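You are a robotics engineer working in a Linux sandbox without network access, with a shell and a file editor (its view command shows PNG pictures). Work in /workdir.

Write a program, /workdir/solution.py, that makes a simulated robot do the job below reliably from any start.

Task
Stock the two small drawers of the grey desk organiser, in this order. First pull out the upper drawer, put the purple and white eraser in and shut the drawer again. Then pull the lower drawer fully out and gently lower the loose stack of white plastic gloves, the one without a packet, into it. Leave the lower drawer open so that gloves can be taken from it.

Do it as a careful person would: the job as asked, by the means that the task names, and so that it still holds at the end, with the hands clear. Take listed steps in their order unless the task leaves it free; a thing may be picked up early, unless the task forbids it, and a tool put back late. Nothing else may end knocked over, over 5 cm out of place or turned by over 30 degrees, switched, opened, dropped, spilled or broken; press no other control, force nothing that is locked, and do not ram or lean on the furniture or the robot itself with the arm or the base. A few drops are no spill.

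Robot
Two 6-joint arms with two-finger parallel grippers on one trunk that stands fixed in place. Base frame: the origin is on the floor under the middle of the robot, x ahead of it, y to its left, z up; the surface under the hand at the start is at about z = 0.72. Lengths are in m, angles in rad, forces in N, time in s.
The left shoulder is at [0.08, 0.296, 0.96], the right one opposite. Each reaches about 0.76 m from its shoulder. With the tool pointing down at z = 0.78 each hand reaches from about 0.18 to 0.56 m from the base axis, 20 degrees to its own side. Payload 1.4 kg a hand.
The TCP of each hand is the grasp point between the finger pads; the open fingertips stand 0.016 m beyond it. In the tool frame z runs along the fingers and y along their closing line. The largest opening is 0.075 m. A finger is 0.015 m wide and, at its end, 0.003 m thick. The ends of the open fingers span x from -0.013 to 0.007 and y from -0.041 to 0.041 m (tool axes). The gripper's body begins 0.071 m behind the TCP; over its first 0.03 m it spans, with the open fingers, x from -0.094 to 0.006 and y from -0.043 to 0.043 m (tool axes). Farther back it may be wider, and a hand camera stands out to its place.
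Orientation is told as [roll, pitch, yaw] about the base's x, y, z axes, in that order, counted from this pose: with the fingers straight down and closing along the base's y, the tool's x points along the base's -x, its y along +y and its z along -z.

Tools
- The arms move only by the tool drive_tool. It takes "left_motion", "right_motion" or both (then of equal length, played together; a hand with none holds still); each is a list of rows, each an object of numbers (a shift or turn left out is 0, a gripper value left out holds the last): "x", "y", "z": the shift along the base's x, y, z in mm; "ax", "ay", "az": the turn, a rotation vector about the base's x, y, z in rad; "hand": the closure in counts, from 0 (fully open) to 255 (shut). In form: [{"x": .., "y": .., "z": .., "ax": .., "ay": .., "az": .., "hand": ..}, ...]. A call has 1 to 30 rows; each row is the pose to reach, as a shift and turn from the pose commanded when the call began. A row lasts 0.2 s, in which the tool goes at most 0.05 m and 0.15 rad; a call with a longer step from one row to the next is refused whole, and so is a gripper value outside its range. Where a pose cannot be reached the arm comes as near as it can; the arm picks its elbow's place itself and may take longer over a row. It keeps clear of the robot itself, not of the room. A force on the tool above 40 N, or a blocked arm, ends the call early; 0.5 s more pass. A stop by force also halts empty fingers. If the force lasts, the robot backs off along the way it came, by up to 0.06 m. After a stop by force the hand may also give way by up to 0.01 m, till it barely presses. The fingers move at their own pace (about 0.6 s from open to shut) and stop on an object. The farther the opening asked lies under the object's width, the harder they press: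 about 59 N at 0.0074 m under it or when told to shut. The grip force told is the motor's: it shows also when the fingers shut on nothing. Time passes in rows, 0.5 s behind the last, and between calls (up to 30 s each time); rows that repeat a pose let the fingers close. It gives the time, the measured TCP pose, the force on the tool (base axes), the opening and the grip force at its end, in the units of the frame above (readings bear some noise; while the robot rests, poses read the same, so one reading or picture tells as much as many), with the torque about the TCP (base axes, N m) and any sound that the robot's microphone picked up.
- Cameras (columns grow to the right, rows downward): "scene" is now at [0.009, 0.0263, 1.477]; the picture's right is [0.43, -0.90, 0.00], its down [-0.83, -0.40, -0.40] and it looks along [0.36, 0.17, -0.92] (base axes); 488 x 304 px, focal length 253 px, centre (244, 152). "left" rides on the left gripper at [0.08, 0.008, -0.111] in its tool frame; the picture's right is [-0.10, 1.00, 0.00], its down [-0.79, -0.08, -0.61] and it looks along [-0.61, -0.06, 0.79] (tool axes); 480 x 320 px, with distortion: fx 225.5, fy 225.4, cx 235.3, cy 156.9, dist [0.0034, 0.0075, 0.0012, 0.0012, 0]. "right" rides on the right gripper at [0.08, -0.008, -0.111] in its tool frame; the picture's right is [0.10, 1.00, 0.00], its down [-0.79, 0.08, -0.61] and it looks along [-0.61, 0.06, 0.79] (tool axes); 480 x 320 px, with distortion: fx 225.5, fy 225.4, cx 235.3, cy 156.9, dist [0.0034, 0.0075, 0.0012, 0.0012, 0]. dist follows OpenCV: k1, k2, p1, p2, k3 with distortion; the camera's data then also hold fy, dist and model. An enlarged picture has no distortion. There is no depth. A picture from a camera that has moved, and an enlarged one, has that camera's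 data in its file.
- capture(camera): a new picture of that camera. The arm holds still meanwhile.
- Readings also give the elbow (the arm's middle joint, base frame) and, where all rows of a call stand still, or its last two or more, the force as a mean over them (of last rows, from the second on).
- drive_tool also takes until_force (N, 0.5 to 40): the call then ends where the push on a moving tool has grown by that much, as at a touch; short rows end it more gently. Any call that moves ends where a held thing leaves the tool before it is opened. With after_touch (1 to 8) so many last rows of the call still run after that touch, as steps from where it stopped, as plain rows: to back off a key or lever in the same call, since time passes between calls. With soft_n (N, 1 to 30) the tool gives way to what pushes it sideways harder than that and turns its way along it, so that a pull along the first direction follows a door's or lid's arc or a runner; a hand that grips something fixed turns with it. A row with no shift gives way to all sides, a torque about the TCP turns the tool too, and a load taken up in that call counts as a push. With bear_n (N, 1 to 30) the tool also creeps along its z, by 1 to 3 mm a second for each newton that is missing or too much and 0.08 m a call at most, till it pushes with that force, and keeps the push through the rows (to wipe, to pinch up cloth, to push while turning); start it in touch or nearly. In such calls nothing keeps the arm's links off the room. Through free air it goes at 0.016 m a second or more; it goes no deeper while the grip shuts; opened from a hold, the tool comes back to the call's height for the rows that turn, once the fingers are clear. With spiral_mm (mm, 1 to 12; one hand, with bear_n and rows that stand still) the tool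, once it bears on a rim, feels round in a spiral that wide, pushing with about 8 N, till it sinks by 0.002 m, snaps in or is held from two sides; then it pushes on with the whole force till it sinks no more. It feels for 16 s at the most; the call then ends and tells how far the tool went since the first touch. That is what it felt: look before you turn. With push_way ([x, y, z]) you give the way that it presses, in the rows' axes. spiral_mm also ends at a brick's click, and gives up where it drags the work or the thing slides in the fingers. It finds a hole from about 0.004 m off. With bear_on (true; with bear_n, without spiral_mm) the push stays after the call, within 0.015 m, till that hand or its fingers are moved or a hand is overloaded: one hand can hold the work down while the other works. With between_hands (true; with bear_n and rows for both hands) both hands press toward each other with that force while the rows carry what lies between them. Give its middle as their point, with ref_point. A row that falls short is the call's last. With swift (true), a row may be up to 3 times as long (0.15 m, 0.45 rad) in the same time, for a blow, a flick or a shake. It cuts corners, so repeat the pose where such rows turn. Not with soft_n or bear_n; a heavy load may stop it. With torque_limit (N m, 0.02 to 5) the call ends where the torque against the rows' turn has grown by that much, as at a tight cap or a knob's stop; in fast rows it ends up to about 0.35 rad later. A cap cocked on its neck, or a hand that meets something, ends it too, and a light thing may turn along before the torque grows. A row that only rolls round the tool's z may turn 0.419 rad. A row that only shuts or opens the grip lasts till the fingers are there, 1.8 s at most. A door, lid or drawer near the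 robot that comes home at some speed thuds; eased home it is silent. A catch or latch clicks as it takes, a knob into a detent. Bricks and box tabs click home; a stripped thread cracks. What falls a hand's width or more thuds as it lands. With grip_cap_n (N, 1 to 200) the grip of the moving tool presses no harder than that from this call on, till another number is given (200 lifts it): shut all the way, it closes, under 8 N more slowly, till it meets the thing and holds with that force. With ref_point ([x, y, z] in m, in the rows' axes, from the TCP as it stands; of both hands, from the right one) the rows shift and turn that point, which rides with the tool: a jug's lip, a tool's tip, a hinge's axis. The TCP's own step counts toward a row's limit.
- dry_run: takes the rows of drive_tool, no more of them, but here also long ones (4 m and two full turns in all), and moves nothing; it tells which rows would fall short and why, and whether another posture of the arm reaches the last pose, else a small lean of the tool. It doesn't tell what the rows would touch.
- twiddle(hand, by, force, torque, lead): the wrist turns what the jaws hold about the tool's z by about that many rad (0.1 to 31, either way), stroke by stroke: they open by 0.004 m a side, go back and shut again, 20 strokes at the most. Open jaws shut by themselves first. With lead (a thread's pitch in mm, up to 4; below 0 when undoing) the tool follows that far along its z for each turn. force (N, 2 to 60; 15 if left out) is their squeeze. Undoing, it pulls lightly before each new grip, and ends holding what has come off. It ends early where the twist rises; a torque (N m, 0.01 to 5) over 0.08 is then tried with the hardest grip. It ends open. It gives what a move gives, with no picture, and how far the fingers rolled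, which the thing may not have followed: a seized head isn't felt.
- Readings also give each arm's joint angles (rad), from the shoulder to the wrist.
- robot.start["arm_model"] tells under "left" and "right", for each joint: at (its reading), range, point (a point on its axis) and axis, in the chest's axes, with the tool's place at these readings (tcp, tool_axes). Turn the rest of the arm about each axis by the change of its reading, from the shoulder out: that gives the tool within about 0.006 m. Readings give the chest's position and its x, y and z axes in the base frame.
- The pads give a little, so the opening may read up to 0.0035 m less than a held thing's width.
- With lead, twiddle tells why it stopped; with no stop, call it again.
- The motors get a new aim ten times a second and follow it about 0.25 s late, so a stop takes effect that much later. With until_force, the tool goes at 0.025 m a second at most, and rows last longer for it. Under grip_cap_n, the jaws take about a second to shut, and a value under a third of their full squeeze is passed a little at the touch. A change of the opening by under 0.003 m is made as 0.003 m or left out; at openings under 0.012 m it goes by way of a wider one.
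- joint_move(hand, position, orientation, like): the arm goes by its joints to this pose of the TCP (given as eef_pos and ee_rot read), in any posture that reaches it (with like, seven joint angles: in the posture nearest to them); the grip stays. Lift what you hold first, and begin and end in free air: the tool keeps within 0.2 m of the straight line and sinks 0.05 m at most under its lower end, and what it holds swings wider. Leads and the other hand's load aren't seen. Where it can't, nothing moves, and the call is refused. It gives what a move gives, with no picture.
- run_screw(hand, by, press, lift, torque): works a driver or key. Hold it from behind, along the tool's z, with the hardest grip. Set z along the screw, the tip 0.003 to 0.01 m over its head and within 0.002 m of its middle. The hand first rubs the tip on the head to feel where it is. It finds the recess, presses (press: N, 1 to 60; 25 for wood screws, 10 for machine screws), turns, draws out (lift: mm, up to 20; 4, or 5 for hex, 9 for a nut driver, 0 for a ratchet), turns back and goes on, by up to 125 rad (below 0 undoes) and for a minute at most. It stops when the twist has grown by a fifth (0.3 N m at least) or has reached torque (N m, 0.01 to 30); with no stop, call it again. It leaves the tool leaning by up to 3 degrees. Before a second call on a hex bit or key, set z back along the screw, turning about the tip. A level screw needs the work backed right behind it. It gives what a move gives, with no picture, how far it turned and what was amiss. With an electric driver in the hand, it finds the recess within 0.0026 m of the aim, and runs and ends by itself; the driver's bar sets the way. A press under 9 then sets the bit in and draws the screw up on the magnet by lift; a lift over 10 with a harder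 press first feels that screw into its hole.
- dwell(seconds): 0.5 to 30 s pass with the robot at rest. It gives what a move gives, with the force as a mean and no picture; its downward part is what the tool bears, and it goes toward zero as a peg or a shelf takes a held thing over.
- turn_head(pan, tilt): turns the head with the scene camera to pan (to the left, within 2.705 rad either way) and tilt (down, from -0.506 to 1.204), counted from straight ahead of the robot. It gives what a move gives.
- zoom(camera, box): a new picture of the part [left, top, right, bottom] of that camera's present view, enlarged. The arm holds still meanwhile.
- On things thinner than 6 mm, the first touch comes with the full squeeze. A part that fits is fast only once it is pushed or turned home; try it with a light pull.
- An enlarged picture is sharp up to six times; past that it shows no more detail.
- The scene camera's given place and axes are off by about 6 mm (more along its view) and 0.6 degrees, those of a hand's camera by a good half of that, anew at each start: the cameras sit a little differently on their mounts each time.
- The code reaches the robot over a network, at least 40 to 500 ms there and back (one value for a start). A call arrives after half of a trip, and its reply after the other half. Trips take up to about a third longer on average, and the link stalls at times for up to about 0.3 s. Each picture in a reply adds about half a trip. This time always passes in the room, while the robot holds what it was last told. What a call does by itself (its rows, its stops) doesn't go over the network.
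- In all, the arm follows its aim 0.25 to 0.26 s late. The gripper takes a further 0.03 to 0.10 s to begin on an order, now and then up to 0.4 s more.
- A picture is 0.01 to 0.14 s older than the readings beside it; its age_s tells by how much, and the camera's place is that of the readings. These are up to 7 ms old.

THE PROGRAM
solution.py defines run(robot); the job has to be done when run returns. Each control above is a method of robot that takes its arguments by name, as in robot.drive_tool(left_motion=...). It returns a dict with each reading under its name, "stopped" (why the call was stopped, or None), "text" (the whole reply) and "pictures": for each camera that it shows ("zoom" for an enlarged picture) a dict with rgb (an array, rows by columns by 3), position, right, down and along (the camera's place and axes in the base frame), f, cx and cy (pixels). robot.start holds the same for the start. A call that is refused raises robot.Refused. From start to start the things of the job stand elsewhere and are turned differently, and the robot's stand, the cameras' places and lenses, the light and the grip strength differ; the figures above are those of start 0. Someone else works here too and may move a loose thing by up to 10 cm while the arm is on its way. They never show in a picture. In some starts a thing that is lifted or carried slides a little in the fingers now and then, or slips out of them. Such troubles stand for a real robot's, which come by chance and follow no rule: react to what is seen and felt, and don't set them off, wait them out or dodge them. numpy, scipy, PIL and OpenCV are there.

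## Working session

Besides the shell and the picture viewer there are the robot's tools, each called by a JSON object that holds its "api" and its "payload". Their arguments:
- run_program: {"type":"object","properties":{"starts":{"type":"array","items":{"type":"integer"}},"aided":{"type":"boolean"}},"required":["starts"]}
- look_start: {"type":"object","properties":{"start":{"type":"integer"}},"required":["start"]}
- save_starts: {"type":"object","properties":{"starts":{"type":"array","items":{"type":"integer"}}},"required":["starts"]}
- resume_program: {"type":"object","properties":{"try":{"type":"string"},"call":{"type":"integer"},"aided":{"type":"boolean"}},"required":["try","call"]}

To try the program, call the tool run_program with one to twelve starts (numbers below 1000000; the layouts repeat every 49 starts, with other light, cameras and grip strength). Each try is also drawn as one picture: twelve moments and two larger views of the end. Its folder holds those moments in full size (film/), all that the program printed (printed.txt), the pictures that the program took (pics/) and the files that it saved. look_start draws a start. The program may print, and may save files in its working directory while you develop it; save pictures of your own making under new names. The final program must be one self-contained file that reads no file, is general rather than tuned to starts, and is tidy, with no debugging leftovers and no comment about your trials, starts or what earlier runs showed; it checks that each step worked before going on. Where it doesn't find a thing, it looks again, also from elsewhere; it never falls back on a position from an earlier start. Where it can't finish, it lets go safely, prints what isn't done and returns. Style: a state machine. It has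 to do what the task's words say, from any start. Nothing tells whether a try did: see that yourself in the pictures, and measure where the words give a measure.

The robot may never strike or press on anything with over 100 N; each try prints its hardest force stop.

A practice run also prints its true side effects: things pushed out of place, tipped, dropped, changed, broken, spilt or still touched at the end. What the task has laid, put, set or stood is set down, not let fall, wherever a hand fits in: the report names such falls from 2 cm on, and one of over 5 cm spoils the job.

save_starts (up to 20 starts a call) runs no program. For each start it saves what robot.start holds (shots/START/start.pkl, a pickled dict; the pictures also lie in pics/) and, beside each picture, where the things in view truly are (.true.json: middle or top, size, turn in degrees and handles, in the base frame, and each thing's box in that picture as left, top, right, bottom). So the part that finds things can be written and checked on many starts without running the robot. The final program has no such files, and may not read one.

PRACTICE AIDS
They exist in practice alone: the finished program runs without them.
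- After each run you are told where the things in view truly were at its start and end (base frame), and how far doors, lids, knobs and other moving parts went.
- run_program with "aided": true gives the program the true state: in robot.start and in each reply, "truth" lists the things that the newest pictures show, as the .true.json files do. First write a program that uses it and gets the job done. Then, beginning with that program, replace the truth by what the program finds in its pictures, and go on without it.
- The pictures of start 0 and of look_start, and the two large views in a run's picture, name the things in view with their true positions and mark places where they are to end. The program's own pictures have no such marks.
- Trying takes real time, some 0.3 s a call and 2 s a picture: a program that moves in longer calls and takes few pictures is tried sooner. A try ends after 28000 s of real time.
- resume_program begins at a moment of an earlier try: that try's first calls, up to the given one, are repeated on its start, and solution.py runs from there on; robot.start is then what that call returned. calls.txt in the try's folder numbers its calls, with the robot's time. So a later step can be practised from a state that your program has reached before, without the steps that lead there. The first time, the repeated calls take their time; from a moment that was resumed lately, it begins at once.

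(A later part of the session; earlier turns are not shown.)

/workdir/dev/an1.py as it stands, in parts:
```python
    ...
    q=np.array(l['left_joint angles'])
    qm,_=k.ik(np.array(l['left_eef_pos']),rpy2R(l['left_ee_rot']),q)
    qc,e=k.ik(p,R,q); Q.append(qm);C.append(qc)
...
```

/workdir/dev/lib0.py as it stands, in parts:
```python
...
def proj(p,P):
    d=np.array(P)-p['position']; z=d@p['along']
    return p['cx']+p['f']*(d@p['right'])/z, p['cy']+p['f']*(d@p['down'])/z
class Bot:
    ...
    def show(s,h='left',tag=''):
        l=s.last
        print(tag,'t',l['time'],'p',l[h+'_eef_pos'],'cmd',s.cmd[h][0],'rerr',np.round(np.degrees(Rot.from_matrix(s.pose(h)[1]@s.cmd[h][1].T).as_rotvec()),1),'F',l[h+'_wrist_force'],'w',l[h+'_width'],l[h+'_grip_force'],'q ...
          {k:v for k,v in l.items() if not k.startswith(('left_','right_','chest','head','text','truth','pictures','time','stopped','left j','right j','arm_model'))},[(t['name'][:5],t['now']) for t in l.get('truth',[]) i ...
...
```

{"api": "run_program", "payload": {"starts": [0,4,9,11,12,15], "aided": true}}

```text
start 0: the program ran to its end; ended at 50 s after 30 calls; force stops 0; side effects: none; picture: runs/008_start0/film.png
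truly, at the start (base frame, m): upper organiser drawer middle [0.645, 0.188, 0.789], slid to 0.0 (shut 0.0, open 0.145); eraser middle [0.382, 0.304, 0.726], turned 136.0 degrees; lower organiser drawer middle [0.645, 0.188, 0.739], slid to 0.0 (shut 0.0, open 0.145); loose stack of plastic gloves middle [0.403, -0.021, 0.723], its own corners [[0.336, -0.078, 0.722], [0.469, -0.08, 0.723], [0.459, 0.059, 0.723], [0.328, 0.039, 0.722]], 100% lying open; lower drawer top [0.646, 0.188, 0.728], turned -90.0 degrees; pen middle [0.588, -0.415, 0.725], turned -84.0 degrees; pen middle [0.618, -0.41, 0.725], turned -94.0 degrees; marker pen middle [0.653, -0.42, 0.729], turned -87.0 degrees; glue stick middle [0.7, -0.372, 0.768], turned -70.0 degrees; antiseptic tube middle [0.75, -0.455, 0.776], turned -120.0 degrees; lid middle [0.81, -0.445, 0.81], turned -130.0 degrees
truly, at the end (base frame, m): upper organiser drawer middle [0.645, 0.188, 0.789], slid to 0.0 (shut 0.0, open 0.145); eraser middle [0.382, 0.304, 0.726], turned 136.0 degrees; lower organiser drawer middle [0.645, 0.188, 0.739], slid to 0.0 (shut 0.0, open 0.145); loose stack of plastic gloves middle [0.403, -0.021, 0.723], its own corners [[0.336, -0.078, 0.722], [0.469, -0.08, 0.723], [0.459, 0.059, 0.723], [0.328, 0.039, 0.722]], 100% lying open; desk organiser middle [0.65, 0.1, 0.776], turned -90.0 degrees; packet of large gloves middle [0.511, 0.592, 0.723], its own corners [[0.397, 0.5, 0.721], [0.513, 0.505, 0.72], [0.513, 0.68, 0.72], [0.399, 0.684, 0.726]], 75% lying open; pen middle [0.588, -0.415, 0.725], turned -84.0 degrees
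truly, parts that move: upper organiser drawer slides from 0 (shut) to 145 (open) mm: 0 at the start, 0 to 0 on the way, 0 at the end; lower organiser drawer slides from 0 (shut) to 145 (open) mm: 0 at the start, 0 to 0 on the way, 0 at the end
dict_keys([])

start 4: the program ran to its end; ended at 37 s after 30 calls; force stops 0; side effects: none; picture: runs/008_start4/film.png
truly, at the start (base frame, m): upper organiser drawer middle [0.645, 0.238, 0.789], slid to 0.0 (shut 0.0, open 0.145); eraser middle [0.526, 0.51, 0.726], turned 23.0 degrees; lower organiser drawer middle [0.645, 0.238, 0.739], slid to 0.0 (shut 0.0, open 0.145); loose stack of plastic gloves middle [0.403, 0.029, 0.723], its own corners [[0.336, -0.028, 0.722], [0.469, -0.03, 0.723], [0.459, 0.109, 0.723], [0.328, 0.089, 0.722]], 100% lying open; pen middle [0.588, -0.365, 0.725], turned -84.0 degrees; pen middle [0.618, -0.36, 0.725], turned -94.0 degrees; marker pen middle [0.653, -0.37, 0.729], turned -87.0 degrees; glue stick middle [0.7, -0.322, 0.768], turned -70.0 degrees; antiseptic tube middle [0.75, -0.405, 0.776], turned -120.0 degrees; lid middle [0.81, -0.395, 0.81], turned -130.0 degrees; pill bottle middle [0.81, -0.395, 0.768], turned -130.0 degrees
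truly, at the end (base frame, m): upper organiser drawer middle [0.645, 0.238, 0.789], slid to 0.0 (shut 0.0, open 0.145); lower organiser drawer middle [0.645, 0.238, 0.739], slid to 0.0 (shut 0.0, open 0.145); loose stack of plastic gloves middle [0.403, 0.029, 0.723], its own corners [[0.336, -0.028, 0.722], [0.469, -0.03, 0.723], [0.459, 0.109, 0.723], [0.328, 0.089, 0.722]], 100% lying open; desk organiser middle [0.65, 0.15, 0.776], turned -90.0 degrees; pen middle [0.588, -0.365, 0.725], turned -84.0 degrees; packet of large gloves middle [0.511, 0.642, 0.723], its own corners [[0.397, 0.55, 0.721], [0.513, 0.555, 0.72], [0.513, 0.73, 0.72], [0.399, 0.734, 0.726]], 75% lying open
truly, parts that move: upper organiser drawer slides from 0 (shut) to 145 (open) mm: 0 at the start, 0 to 0 on the way, 0 at the end; lower organiser drawer slides from 0 (shut) to 145 (open) mm: 0 at the start, 0 to 0 on the way, 0 at the end
dict_keys([])

start 9: the program ran to its end; ended at 40 s after 30 calls; force stops 0; side effects: none; picture: runs/008_start9/film.png
truly, at the start (base frame, m): upper organiser drawer middle [0.695, 0.138, 0.789], slid to 0.0 (shut 0.0, open 0.145); eraser middle [0.673, 0.246, 0.726], turned -62.0 degrees; lower organiser drawer middle [0.695, 0.138, 0.739], slid to 0.0 (shut 0.0, open 0.145); loose stack of plastic gloves middle [0.453, -0.071, 0.723], its own corners [[0.386, -0.128, 0.722], [0.518, -0.131, 0.723], [0.509, 0.009, 0.723], [0.378, -0.011, 0.722]], 100% lying open
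truly, at the end (base frame, m): upper organiser drawer middle [0.695, 0.138, 0.789], slid to 0.0 (shut 0.0, open 0.145); eraser middle [0.673, 0.246, 0.726], turned -62.0 degrees; lower organiser drawer middle [0.695, 0.138, 0.739], slid to 0.0 (shut 0.0, open 0.145); loose stack of plastic gloves middle [0.453, -0.071, 0.723], its own corners [[0.386, -0.128, 0.722], [0.518, -0.131, 0.723], [0.509, 0.009, 0.723], [0.378, -0.011, 0.722]], 100% lying open; desk organiser middle [0.7, 0.05, 0.776], turned -90.0 degrees
truly, parts that move: upper organiser drawer slides from 0 (shut) to 145 (open) mm: 0 at the start, 0 to 0 on the way, 0 at the end; lower organiser drawer slides from 0 (shut) to 145 (open) mm: 0 at the start, 0 to 0 on the way, 0 at the end
dict_keys([])

start 11: the program ran to its end; ended at 38 s after 30 calls; force stops 0; side effects: none; picture: runs/008_start11/film.png
truly, at the start (base frame, m): upper organiser drawer middle [0.745, 0.238, 0.789], slid to 0.0 (shut 0.0, open 0.145); eraser middle [0.478, 0.378, 0.726], turned -42.0 degrees; lower organiser drawer middle [0.745, 0.238, 0.739], slid to 0.0 (shut 0.0, open 0.145); loose stack of plastic gloves middle [0.503, 0.029, 0.723], its own corners [[0.436, -0.028, 0.722], [0.569, -0.03, 0.723], [0.559, 0.109, 0.723], [0.428, 0.089, 0.722]], 100% lying open
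truly, at the end (base frame, m): upper organiser drawer middle [0.745, 0.238, 0.789], slid to 0.0 (shut 0.0, open 0.145); eraser middle [0.478, 0.378, 0.726], turned -42.0 degrees; lower organiser drawer middle [0.745, 0.238, 0.739], slid to 0.0 (shut 0.0, open 0.145); loose stack of plastic gloves middle [0.503, 0.029, 0.723], its own corners [[0.436, -0.028, 0.722], [0.569, -0.03, 0.723], [0.559, 0.109, 0.723], [0.428, 0.089, 0.722]], 100% lying open; desk organiser middle [0.75, 0.15, 0.776], turned -90.0 degrees
truly, parts that move: upper organiser drawer slides from 0 (shut) to 145 (open) mm: 0 at the start, 0 to 0 on the way, 0 at the end; lower organiser drawer slides from 0 (shut) to 145 (open) mm: 0 at the start, 0 to 0 on the way, 0 at the end
dict_keys([])

start 12: the program ran to its end; ended at 38 s after 30 calls; force stops 0; side effects: none; picture: runs/008_start12/film.png
truly, at the start (base frame, m): upper organiser drawer middle [0.645, 0.188, 0.789], slid to 0.0 (shut 0.0, open 0.145); eraser middle [0.286, 0.239, 0.726], turned -123.0 degrees; lower organiser drawer middle [0.645, 0.188, 0.739], slid to 0.0 (shut 0.0, open 0.145); loose stack of plastic gloves middle [0.403, -0.021, 0.723], its own corners [[0.336, -0.078, 0.722], [0.469, -0.08, 0.723], [0.459, 0.059, 0.723], [0.328, 0.039, 0.722]], 100% lying open; pen middle [0.588, -0.415, 0.725], turned -84.0 degrees; pen middle [0.618, -0.41, 0.725], turned -94.0 degrees; marker pen middle [0.653, -0.42, 0.729], turned -87.0 degrees; glue stick middle [0.7, -0.372, 0.768], turned -70.0 degrees; antiseptic tube middle [0.75, -0.455, 0.776], turned -120.0 degrees; lid middle [0.81, -0.445, 0.81], turned -130.0 degrees
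truly, at the end (base frame, m): upper organiser drawer middle [0.645, 0.188, 0.789], slid to 0.0 (shut 0.0, open 0.145); eraser middle [0.286, 0.239, 0.726], turned -123.0 degrees; lower organiser drawer middle [0.645, 0.188, 0.739], slid to 0.0 (shut 0.0, open 0.145); loose stack of plastic gloves middle [0.403, -0.021, 0.723], its own corners [[0.336, -0.078, 0.722], [0.469, -0.08, 0.723], [0.459, 0.059, 0.723], [0.328, 0.039, 0.722]], 100% lying open; desk organiser middle [0.65, 0.1, 0.776], turned -90.0 degrees; pen middle [0.588, -0.415, 0.725], turned -84.0 degrees
truly, parts that move: upper organiser drawer slides from 0 (shut) to 145 (open) mm: 0 at the start, 0 to 0 on the way, 0 at the end; lower organiser drawer slides from 0 (shut) to 145 (open) mm: 0 at the start, 0 to 0 on the way, 0 at the end
dict_keys([])

start 15: the program ran to its end; ended at 36 s after 30 calls; force stops 0; side effects: none; picture: runs/008_start15/film.png
truly, at the start (base frame, m): upper organiser drawer middle [0.745, 0.138, 0.789], slid to 0.0 (shut 0.0, open 0.145); eraser middle [0.364, 0.418, 0.726], turned 50.0 degrees; lower organiser drawer middle [0.745, 0.138, 0.739], slid to 0.0 (shut 0.0, open 0.145); loose stack of plastic gloves middle [0.503, -0.071, 0.723], its own corners [[0.436, -0.128, 0.722], [0.568, -0.131, 0.723], [0.559, 0.009, 0.723], [0.428, -0.011, 0.722]], 100% lying open
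truly, at the end (base frame, m): upper organiser drawer middle [0.745, 0.138, 0.789], slid to 0.0 (shut 0.0, open 0.145); lower organiser drawer middle [0.745, 0.138, 0.739], slid to 0.0 (shut 0.0, open 0.145); loose stack of plastic gloves middle [0.503, -0.071, 0.723], its own corners [[0.436, -0.128, 0.722], [0.568, -0.131, 0.723], [0.559, 0.009, 0.723], [0.428, -0.011, 0.722]], 100% lying open; desk organiser middle [0.75, 0.05, 0.776], turned -90.0 degrees
truly, parts that move: upper organiser drawer slides from 0 (shut) to 145 (open) mm: 0 at the start, 0 to 0 on the way, 0 at the end; lower organiser drawer slides from 0 (shut) to 145 (open) mm: 0 at the start, 0 to 0 on the way, 0 at the end
dict_keys([])
```

```bash
cd /workdir; cat > dev/dat.py <<'E'
import pickle,numpy as np,cv2
def load(run):
    return {e.get('tag',i):e for i,e in enumerate(pickle.load(open(f'/workdir/runs/{run}/log.pkl','rb')))}
def sheet(ims,out,cols,scale=1.0,labels=None):
    ims=[np.dstack([i]*3) if i.ndim==2 else i for i in ims]
    ims=[cv2.resize(np.clip(i,0,255).astype(np.uint8),None,fx=scale,fy=scale,interpolation=cv2.INTER_AREA if scale<1 else cv2.INTER_CUBIC) for i in ims]
    h=max(i.shape[0] for i in ims);w=max(i.shape[1] for i in ims)
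    W=np.zeros((h*((len(ims)+cols-1)//cols),w*cols,3),np.uint8)
    for k,i in enumerate(ims):
        i=np.ascontiguousarray(i)
        if labels: cv2.putText(i,str(labels[k]),(3,12),0,0.4,(255,255,0),1)
        W[h*(k//cols):h*(k//cols)+i.shape[0],w*(k%cols):w*(k%cols)+i.shape[1]]=i
    cv2.imwrite(out,W[...,::-1])
E
python3 - <<'E'
import sys; sys.path.insert(0,'/workdir/dev')
from dat import *
ims=[]
for t in ['survey_z','over','U50','U20_z','L20','V0']:
    for s in (4,9,12,15):
        ims.append(load(f'008_start{s}')[t]['pic']['rgb'])
sheet(ims,'/workdir/tmp/a.png',4,0.9)
E
```

```text
(no output)
```

View /workdir/tmp/a.png

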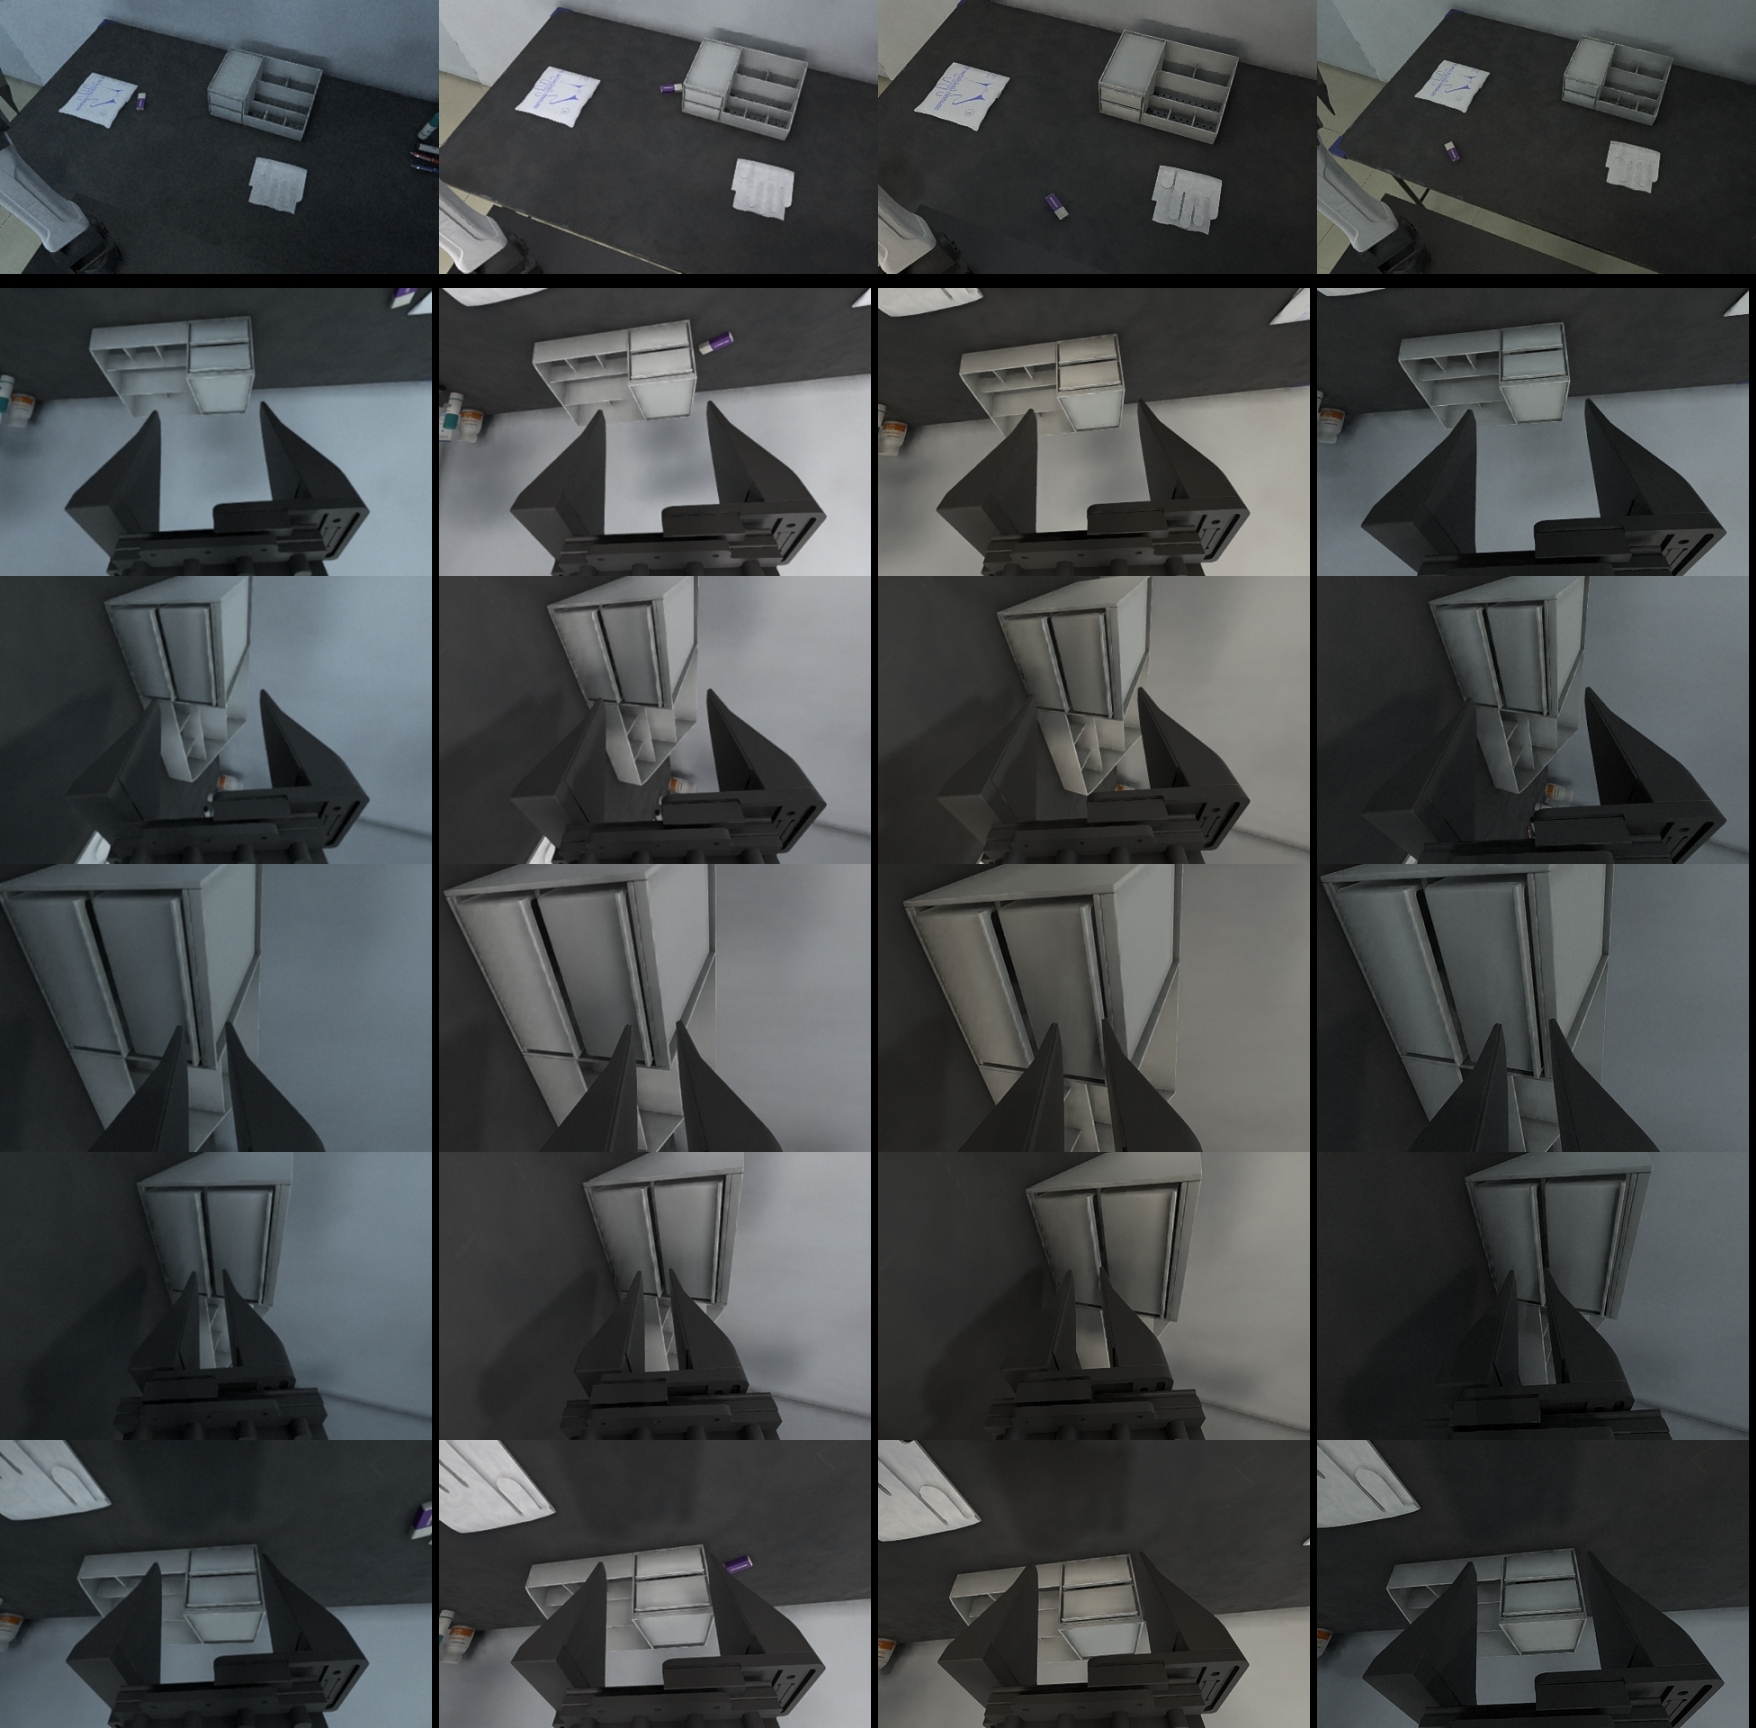

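```bash
cd /workdir; mkdir -p src; cat > src/a_geom.py <<'E'
"""Stocks the two small drawers of the desk organiser with the left hand.

The job runs as a state machine (class Job). The arm's readings are some millimetres and degrees
off, so the hand is steered by pictures: models of the organiser, the eraser and the fingers are
drawn and aligned with what the cameras show. Lengths are in metres, angles in radians.
"""
from collections import namedtuple
from dataclasses import dataclass, replace

import cv2
import numpy as np
from scipy.optimize import least_squares
from scipy.spatial.transform import Rotation

# ---------------------------------------------------------------------------------------------
# Poses (4 x 4 matrices)
# ---------------------------------------------------------------------------------------------

MM = 0.001
DEG = np.pi / 180
X, Y, Z = np.eye(3)
TOOL_DOWN = np.diag([-1.0, 1.0, -1.0])


def rot(vector):
    return Rotation.from_rotvec(vector).as_matrix()


def rotvec(matrix):
    return Rotation.from_matrix(matrix).as_rotvec()


def pose(position=(0, 0, 0), axes=None):
    result = np.eye(4)
    result[:3, 3] = position
    if axes is not None:
        result[:3, :3] = axes
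    return result


def inverse(frame):
    return pose(-frame[:3, :3].T @ frame[:3, 3], frame[:3, :3].T)


def apply(frame, points):
    return np.asarray(points, float) @ frame[:3, :3].T + frame[:3, 3]


def shifted(frame, shift):
    return pose(frame[:3, 3] + shift, frame[:3, :3])


def between(start, end):
    """The shift and the turn (a rotation vector) that lead from one pose to another."""
    return np.r_[end[:3, 3] - start[:3, 3], rotvec(end[:3, :3] @ start[:3, :3].T)]


def moved(frame, change):
    return pose(frame[:3, 3] + change[:3], rot(change[3:]) @ frame[:3, :3])


def heading(frame):
    return np.arctan2(frame[1, 0], frame[0, 0])


def flat_pose(x, y, z, yaw):
    return pose((x, y, z), rot(Z * yaw))


def norm(vector):
    return float(np.linalg.norm(vector))


E
cat > dev/vis.py <<'E'
import sys; sys.path.insert(0,'/workdir/src'); sys.path.insert(0,'/workdir/dev')
exec(open('/workdir/src/a_geom.py').read())
np.set_printoptions(precision=2,suppress=True,linewidth=170)
from dat import load,sheet
import time,pickle
Face=namedtuple('Face','corners normal shade part')
TABLE,UNKNOWN,HAND,BODY,UPPER,LOWER,THING=range(7)
def loft(a,b,part,tone=1.0,lit=True):
    a,b=np.array(a,float),np.array(b,float); n=len(a)
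    mid=(a.mean(0)+b.mean(0))/2; faces=[]
    for c in [a,b]+[np.array([a[i],a[(i+1)%n],b[(i+1)%n],b[i]]) for i in range(n)]:
        nn=np.cross(c,np.roll(c,-1,0)).sum(0)
        if norm(nn)<1e-12: continue
        nn/=norm(nn)
        if nn@(c.mean(0)-mid)<0: c,nn=c[::-1],-nn
        sh=LIGHT[0]+LIGHT[1]*nn[2]+LIGHT[2]*abs(nn[0]) if lit else 1
        faces.append(Face(c,nn,tone*sh,part))
    return faces
LIGHT=[0.72,0.28,0.10]
def box(xs,ys,zs,part,tone=1.0):
    q=lambda z:[(xs[0]*MM,ys[0]*MM,z*MM),(xs[1]*MM,ys[0]*MM,z*MM),(xs[1]*MM,ys[1]*MM,z*MM),(xs[0]*MM,ys[1]*MM,z*MM)]
    return loft(q(zs[0]),q(zs[1]),part,tone)
def placed(faces,T): return [Face(apply(T,f.corners),T[:3,:3]@f.normal,f.shade,f.part) for f in faces]
P0=dict(yl=55.,yr=-54.,t=2.5,H=113.,D=184.,far=-231.,binh=43.,tray=106.,rail=103.,floor=4.,shelf0=53.,shelf1=55.5,xs=3.,
  dw=48.5,xf=-0.5,lip=-6.,lw=49.,l0=5.5,l1=50.7,lt=3.,pitch=50.7,d1x=60.,d1z=50.,d2x=117.,d2z=80.,kx=10.,yc=0.,xb=0.,xr=0.,cav=4.)
def organiser(p,up=0.,lo=0.):
    g=type('G',(),p); t=g.t
    F=box((0,g.D),(g.yl-t,g.yl),(0,g.H),BODY)+box((0,g.D),(g.yr,g.yr+t),(0,g.H),BODY)
    inner=(g.yr+t,g.yl-t)
    F+=box((g.D-t,g.D),(g.far,g.yl),(0,g.H),BODY)
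    F+=box((g.xr,g.xr+t),inner,(g.rail,g.H),BODY)+box((g.xr+t,g.D-t),inner,(g.rail,g.tray),BODY)
    F+=box((g.xr,g.D-t),inner,(0,g.floor),BODY,0.8)+box((g.xs,g.D-t),inner,(g.shelf0,g.shelf1),BODY,0.5)
    F+=box((g.cav,g.D-t),inner,(g.floor,g.rail),BODY,0.3)
    bins=(g.far+t,g.yr)
    F+=box((g.xb,g.xb+t),bins,(0,g.binh),BODY)+box((g.d1x,g.d1x+t),bins,(0,g.d1z),BODY)+box((g.d2x,g.d2x+t),bins,(0,g.d2z),BODY)
    F+=box((t,g.D-t),bins,(0,g.floor),BODY,0.4)
    side=lambda y:np.array([(0,y,0),(g.D,y,0),(g.D,y,g.H),(g.kx,y,g.binh),(0,y,g.binh)])*MM
    F+=loft(side(g.far),side(g.far+t),BODY)
    for part,out,dz in ((UPPER,up,g.pitch),(LOWER,lo,0)):
        x=g.xf-out/MM; z0,z1=g.l0+dz,g.l1+dz; y0,y1=g.yc-g.dw,g.yc+g.dw
        F+=box((g.lip-out/MM,x),(g.yc-g.lw,g.yc+g.lw),(z1-g.lt,z1),part)
        F+=box((x,x+2),(y0,y1),(z0,z1),part)
        F+=box((x+2,x+176),(y0,y0+2),(z0,z1),part)+box((x+2,x+176),(y1-2,y1),(z0,z1),part)+box((x+2,x+176),(y0+2,y1-2),(z0,z0+2),part,0.7)
    return F
FP=dict(tz=16.,x0=-9.,x1=5.,th=3.,kz=-10.,kx0=-35.,kx1=5.,kth=7.,bz=-50.,bx1=4.,bth=28.,ez=-71.,gap=0.)
def fingers(width,p=FP,grow=0.):
    g=type('G',(),p); F=[]
    rings=[(g.tz+grow,g.x0,g.x1,g.th),(g.kz,g.kx0,g.kx1,g.kth),(-35,-66,g.bx1,20),(g.bz,-94,g.bx1,g.bth),(g.ez,-94,g.bx1,g.bth)]
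    for s in (1,-1):
        h=width/2/MM+g.gap
        Q=[np.array([(x0-grow,s*(h-grow),z),(x1+grow,s*(h-grow),z),(x1+grow,s*(h+t+grow),z),(x0-grow,s*(h+t+grow),z)])*MM for z,x0,x1,t in rings]
        for a,b in zip(Q,Q[1:]): F+=loft(a,b,HAND,0.17,False)
    return F
def palm(width):
    w=max(47,width/2/MM+30)
    q=lambda z:np.array([(-94,-w,z),(8,-w,z),(8,w,z),(-94,w,z)])*MM
    return loft(q(-62),q(-100),HAND,0.17,False)
@dataclass
class View:
    rgb: np.ndarray
    pose: np.ndarray
    f: float
    cx: float
    cy: float
    def project(s,P):
        c=apply(inverse(s.pose),P); return np.stack([s.cx+s.f*c[...,0]/c[...,2],s.cy+s.f*c[...,1]/c[...,2]],-1)
    def scaled(s,k):
        return View(cv2.resize(s.rgb,None,fx=k,fy=k,interpolation=cv2.INTER_AREA),s.pose,s.f*k,s.cx*k,s.cy*k)
def view_of(p):
    rgb=p['rgb']; A=np.array([p['right'],p['down'],p['along']]).T; U,_,V=np.linalg.svd(A)
    if 'dist' in p:
        K=np.array([[p['f'],0,p['cx']-.5],[0,p['fy'],p['cy']-.5],[0,0,1]]);K2=K.copy();K2[1,1]=p['f']
        rgb=cv2.undistort(rgb,K,np.array(p['dist'],float),None,K2)
    return View(rgb,pose(p['position'],U@V),p['f'],p['cx'],p['cy'])
def render(faces,view,fine=2,back=0.2):
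    H,W=view.rgb.shape[:2]; h,w=H*fine,W*fine; f=view.f*fine; cx,cy=view.cx*fine,view.cy*fine
    u=((np.arange(w)+.5-cx)/f).astype(np.float32); v=((np.arange(h)+.5-cy)/f).astype(np.float32)
    R,o=view.pose[:3,:3],view.pose[:3,3]
    lin=lambda n,a,b:n[0]*a[None,:]+(n[1]*b+n[2])[:,None]
    near=np.maximum(lin((-R[2]/o[2]).astype(np.float32),u,v),0)
    part=np.where(lin(R[0].astype(np.float32),u,v)>=near*(back-o[0]),UNKNOWN,TABLE).astype(np.uint8)
    part[near==0]=UNKNOWN
    shade=np.full((h,w),0.3,np.float32)
    for fc in faces:
        d=fc.normal@(fc.corners[0]-o)
        if d>=-1e-6: continue
        c=(fc.corners-o)@R
        if c[:,2].max()<0.005: continue
        if c[:,2].min()>0.005:
            a=c[:,0]/c[:,2]*f+cx;b=c[:,1]/c[:,2]*f+cy
            x0,x1,y0,y1=max(int(a.min()),0),min(int(a.max())+1,w),max(int(b.min()),0),min(int(b.max())+1,h)
            if x0>=x1 or y0>=y1: continue
        else: x0,x1,y0,y1=0,w,0,h
        a,b=u[x0:x1],v[y0:y1]; sl=np.s_[y0:y1,x0:x1]
        z=lin((fc.normal@R/d).astype(np.float32),a,b)
        m=z>near[sl]
        for n in np.cross(c,np.roll(c,-1,0)).astype(np.float32): m&=(n[0]*a)[None,:]<=-(n[1]*b+n[2])[:,None]
        np.copyto(near[sl],z,where=m); shade[sl][m]=fc.shade; part[sl][m]=fc.part
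    if fine>1:
        shade=cv2.resize(shade,(W,H),interpolation=cv2.INTER_AREA); near=near[::fine,::fine]; part=part[::fine,::fine]
    return shade,np.ascontiguousarray(near),np.ascontiguousarray(part)
def blur(a,s): return cv2.GaussianBlur(a,(0,0),s)
def grow(m,r): return cv2.dilate(m,cv2.getStructuringElement(cv2.MORPH_ELLIPSE,(2*r+1,2*r+1)))
def slope(a): return np.dstack([cv2.Sobel(a,-1,1,0,ksize=1),cv2.Sobel(a,-1,0,1,ksize=1)])*0.5
def edges(level,sigma,floor=0.03):
    g=slope(blur(level,sigma))*(2.5*sigma)
    return g/np.sqrt(blur((g*g).sum(2),2*sigma)+floor**2)[...,None]
def levels(view):
    g=view.rgb.astype(np.float32).mean(2); return np.log(g+0.15*np.percentile(g,90)+3)
def system(view,seen,faces,sigma,fine,lens=0.6,back=0.2,target=None):
    shade,near,part=render(faces,view,fine,back)
    drawn=edges(np.log(shade+0.12),np.hypot(sigma,lens))
    r=int(2*sigma+1)
    hide=np.isin(part,(HAND,UNKNOWN)) if target is None else part==255
    ok=grow(hide.astype(np.uint8),r+1)==0
    ok[:r]=ok[-r:]=False; ok[:,:r]=ok[:,-r:]=False
    power=(drawn*drawn).sum(2)
    front=grow(near,r)
    agree=blur((drawn*seen).sum(2),2*sigma)/np.sqrt((blur(power,2*sigma)+.02)*(blur((seen*seen).sum(2),2*sigma)+.02))
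    ok&=blur(power,sigma)>0.15
    if target is not None: ok&=target(part,r)
    i,j=np.nonzero(ok)
    a=(j+.5-view.cx)/view.f;b=(i+.5-view.cy)/view.f;z=front[i,j];o=0*a
    flow=view.f*np.stack([np.stack([-z,o,a*z,a*b,-1-a*a,b],1),np.stack([o,-z,b*z,1+b*b,-a*b,-a],1)],1)
    mean=(drawn+seen)/2
    G=np.stack([slope(np.ascontiguousarray(mean[...,k]))[i,j] for k in (0,1)],1)
    J=-(G@flow); res=(seen-drawn)[i,j]
    w=np.clip(agree[i,j],0,1)**2
    return dict(J=J,res=res,w=w,score=float(agree[i,j].mean()) if len(i) else 0,ij=(i,j),drawn=drawn,shade=shade,part=part,agree=agree,z=z)
def align(view,build,steps=((0.25,1.5,6),(0.5,1.5,5),(1,1.5,4),(1,0.8,4)),prior=(0.02,0.1),back=0.2):
    T=view.pose.copy(); T0=T.copy(); W=np.diag([prior[0]**-2]*3+[prior[1]**-2]*3)
    for k,sigma,n in steps:
        v=view.scaled(k); seen=edges(levels(v),sigma)
        for it in range(n):
            v.pose=T
            S=system(v,seen,build(T),sigma,2,0.6*k,back)
            Jw=(S['J']*S['w'][:,None,None]).reshape(-1,6); gain=1/(12*sigma**2*0.3)
            Hs=Jw.T@S['J'].reshape(-1,6)*gain; g=Jw.T@S['res'].ravel()*gain
            d=inverse(T0)@T; off=np.r_[d[:3,3],rotvec(d[:3,:3])]
            x=np.linalg.solve(Hs+W,g-W@off)*1.3
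            T=T@pose(x[:3],rot(x[3:]))
            if norm(x[:3])<5e-5/k and norm(x[3:])<3e-4/k: break
    return T,S,Hs
def coarse(view,build,reach=0.16,back=0.2):
    k=min(1,70/view.f*1.3); v=view.scaled(k); seen=edges(levels(v),1.2); best=None; m=int(reach*v.f)
    part0=render(build(v.pose),v,1,back)[2]; seen=seen*(grow((part0==HAND).astype(np.uint8),2)==0)[...,None]
    big=cv2.copyMakeBorder(seen,m,m,m,m,cv2.BORDER_CONSTANT)
    for roll in (-4*DEG,0,4*DEG):
        v.pose=view.pose@pose(axes=rot(Z*roll))
        shade,_,part=render([f for f in build(v.pose) if f.part!=HAND],v,2,back)
        d=edges(np.log(shade+0.12),1.2)*(grow((part==UNKNOWN).astype(np.uint8),2)==0)[...,None]
        c=cv2.matchTemplate(big,d,cv2.TM_CCORR)
        _,s,_,(x,y)=cv2.minMaxLoc(c)
        if best is None or s>best[0]:
            i,j=np.nonzero(part>=BODY); a=np.array([j.mean()-v.cx,i.mean()-v.cy,v.f]); b=a+[x-m,y-m,0]
            best=(s,v.pose@pose(axes=rot(np.cross(b,a)/norm(a)/norm(b))))
    return replace(view,pose=best[1])
def entry(e):
    v=view_of(e['pic']); st=e['state']
    H=[t for t in e['truth'] if t['name'].startswith('upper')][0]
    O=pose(np.array(H['centre'])+[-0.087+H['now'],0,-0.069])
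    tool=inverse(O)@pose(st['left_eef_pos'],Rotation.from_euler('xyz',st['left_ee_rot']).as_matrix()@TOOL_DOWN)
    v.pose=inverse(O)@v.pose
    return v,tool,st['left_width'],O
def overlay(view,S,k=2):
    im=cv2.resize(np.clip(view.rgb*(200/np.percentile(view.rgb,99)),0,255).astype(np.uint8),None,fx=k,fy=k,interpolation=cv2.INTER_CUBIC)
    sh=cv2.resize(S['shade'],im.shape[1::-1],interpolation=cv2.INTER_LINEAR)
    im[cv2.Canny((sh*250).astype(np.uint8),15,25)>0]=(255,60,0)
    return im
E
cat > dev/t1.py <<'E'
from vis import *
ims=[];fits={}
for s in (0,4,9,11,12,15):
    L=load(f'008_start{s}')
    for tag,e in L.items():
        if tag in('survey',): continue
        v,tool,w,O=entry(e); hand=tag[:3] not in ('sur','org')
        eye=inverse(tool)@v.pose; org=organiser(P0); g=fingers(w,grow=1.5)+palm(w)
        build=lambda T:org+(placed(g,T@inverse(eye)) if hand else [])
        t0=time.time()
        v2=coarse(v,build,0.14 if hand else 0.04)
        T,S,Hs=align(v2,build)
        d=between(tool,T@inverse(eye)) if hand else between(v.pose,T)
        print(s,tag.ljust(8),'%.2f'%S['score'],d[:3]*1000,d[3:]/DEG,'%.1fs'%(time.time()-t0))
        fits[s,tag]=T
        if s==9 and tag in('org_z','over_z','U50','U20_z','L20_z','V1'): ims.append(overlay(v,S))
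pickle.dump(fits,open('/workdir/tmp/fits.pkl','wb'))
sheet(ims,'/workdir/tmp/a.png',2)
E
cd dev; python3 t1.py | head -45
```

```text
0 survey_z 0.53 [34.35  2.79 24.98] [ 0.77  1.97 -0.81] 0.4s
0 org_z    0.51 [ 7.62 -3.24  4.9 ] [ 1.08 -0.1  -0.56] 0.4s
0 over     0.56 [-0.26 -3.55  7.16] [ 0.72 -1.25 -1.92] 0.5s
0 over_z   0.41 [-0.04  1.07  7.7 ] [-0.03 -1.03 -2.72] 0.5s
0 U50      0.78 [-6.78  1.44 12.44] [ 1.19 -2.59 -1.  ] 0.5s
0 U50_z    0.75 [-7.3   2.26 12.68] [ 1.08 -2.6  -1.27] 0.6s
0 U20      0.81 [-7.73 -0.44 13.  ] [ 1.3  -2.59 -1.26] 0.5s
0 U20_z    0.75 [-7.85 -0.36 13.04] [ 1.24 -2.62 -1.27] 0.5s
0 L20      0.75 [-5.7   0.06 12.84] [ 1.34 -1.61 -1.41] 0.5s
0 L20_z    0.70 [-5.95  0.2  13.  ] [ 1.31 -1.6  -1.54] 0.5s
0 V0       0.75 [-4.22 -1.81  2.35] [-0.02 -2.55 -2.58] 0.5s
0 V1       0.78 [-2.72  0.87  4.91] [ 0.37 -2.74 -2.36] 0.5s
0 V2       0.62 [-9.52 -4.5   5.14] [-0.29 -0.98 -1.41] 0.5s
0 V3       0.12 [  8.6  -10.06   6.95] [-5.74 -5.37 -0.23] 0.4s
0 V4       0.78 [-2.11 -1.62  6.38] [-0.06 -2.37 -2.01] 0.5s
4 survey_z 0.57 [34.16  8.26 25.23] [0.19 3.13 0.09] 0.4s
4 org_z    0.50 [ 5.01 -1.69  4.72] [0.66 0.92 0.42] 0.5s
4 over     0.54 [ 0.08 -1.45  9.43] [-1.82 -1.41 -0.45] 0.4s
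4 over_z   0.40 [1.09 3.75 9.98] [-2.59 -1.09 -1.38] 0.4s
4 U50      0.78 [-6.66  3.36 14.91] [-1.43 -2.99 -2.19] 0.5s
4 U50_z    0.74 [-7.03  4.29 15.03] [-1.63 -3.02 -2.53] 0.5s
4 U20      0.81 [-7.04  2.03 15.17] [-1.33 -3.06 -2.45] 0.5s
4 U20_z    0.72 [-7.21  2.12 15.18] [-1.39 -3.09 -2.47] 0.4s
4 L20      0.75 [-5.58  2.04 15.05] [-1.39 -2.28 -2.53] 0.5s
4 L20_z    0.69 [-6.    2.16 15.14] [-1.45 -2.46 -2.56] 0.5s
4 V0       0.77 [-2.72  0.86  4.34] [-2.33 -2.61 -0.53] 0.4s
4 V1       0.81 [-1.57  3.64  6.06] [-2.3  -3.49 -0.56] 0.5s
4 V2       0.67 [-7.66 -2.86  7.05] [-2.57 -0.    1.03] 0.4s
4 V3       0.11 [10.63 10.69 -5.87] [ 2.75 -1.6   8.29] 0.4s
4 V4       0.80 [-2.67  0.15  6.5 ] [-3.08 -2.34 -0.66] 0.5s
9 survey_z 0.56 [44.89  7.64 30.93] [ 0.04  3.1  -0.71] 0.4s
9 org_z    0.47 [12.98 -0.69  8.37] [ 0.36  0.74 -0.32] 0.4s
9 over     0.57 [ 1.86 -7.37  5.04] [ 0.29 -0.42 -3.29] 0.5s
9 over_z   0.38 [12.68 -4.25 14.35] [-0.47  3.09 -3.67] 0.5s
9 U50      0.75 [-3.21 -0.8   6.5 ] [ 2.02 -1.29 -2.48] 0.5s
9 U50_z    0.68 [-3.66 -0.38  6.67] [ 1.93 -1.34 -2.6 ] 0.5s
9 U20      0.79 [-4.71 -2.97  6.87] [ 2.1  -1.29 -2.77] 0.5s
9 U20_z    0.74 [-4.77 -2.94  6.69] [ 2.02 -1.34 -2.75] 0.4s
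9 L20      0.71 [-18.11   0.65  12.78] [ 1.67 -0.67 -3.53] 0.4s
9 L20_z    0.76 [-3.94 -2.58  6.33] [ 2.05 -0.94 -3.11] 0.5s
9 V0       0.75 [-5.34 -6.06  0.85] [-0.81 -2.15 -3.53] 0.4s
9 V1       0.76 [-2.19 -3.83  1.4 ] [-0.82 -1.48 -3.89] 0.5s
9 V2       0.78 [-1.28 -6.27 -1.06] [-0.82 -0.57 -3.27] 0.4s
9 V3       0.23 [-3.63 13.35  0.38] [-1.38 -0.39  8.19] 0.4s
9 V4       0.74 [-3.21 -2.82  1.38] [-0.9  -0.67 -3.54] 0.4s
```

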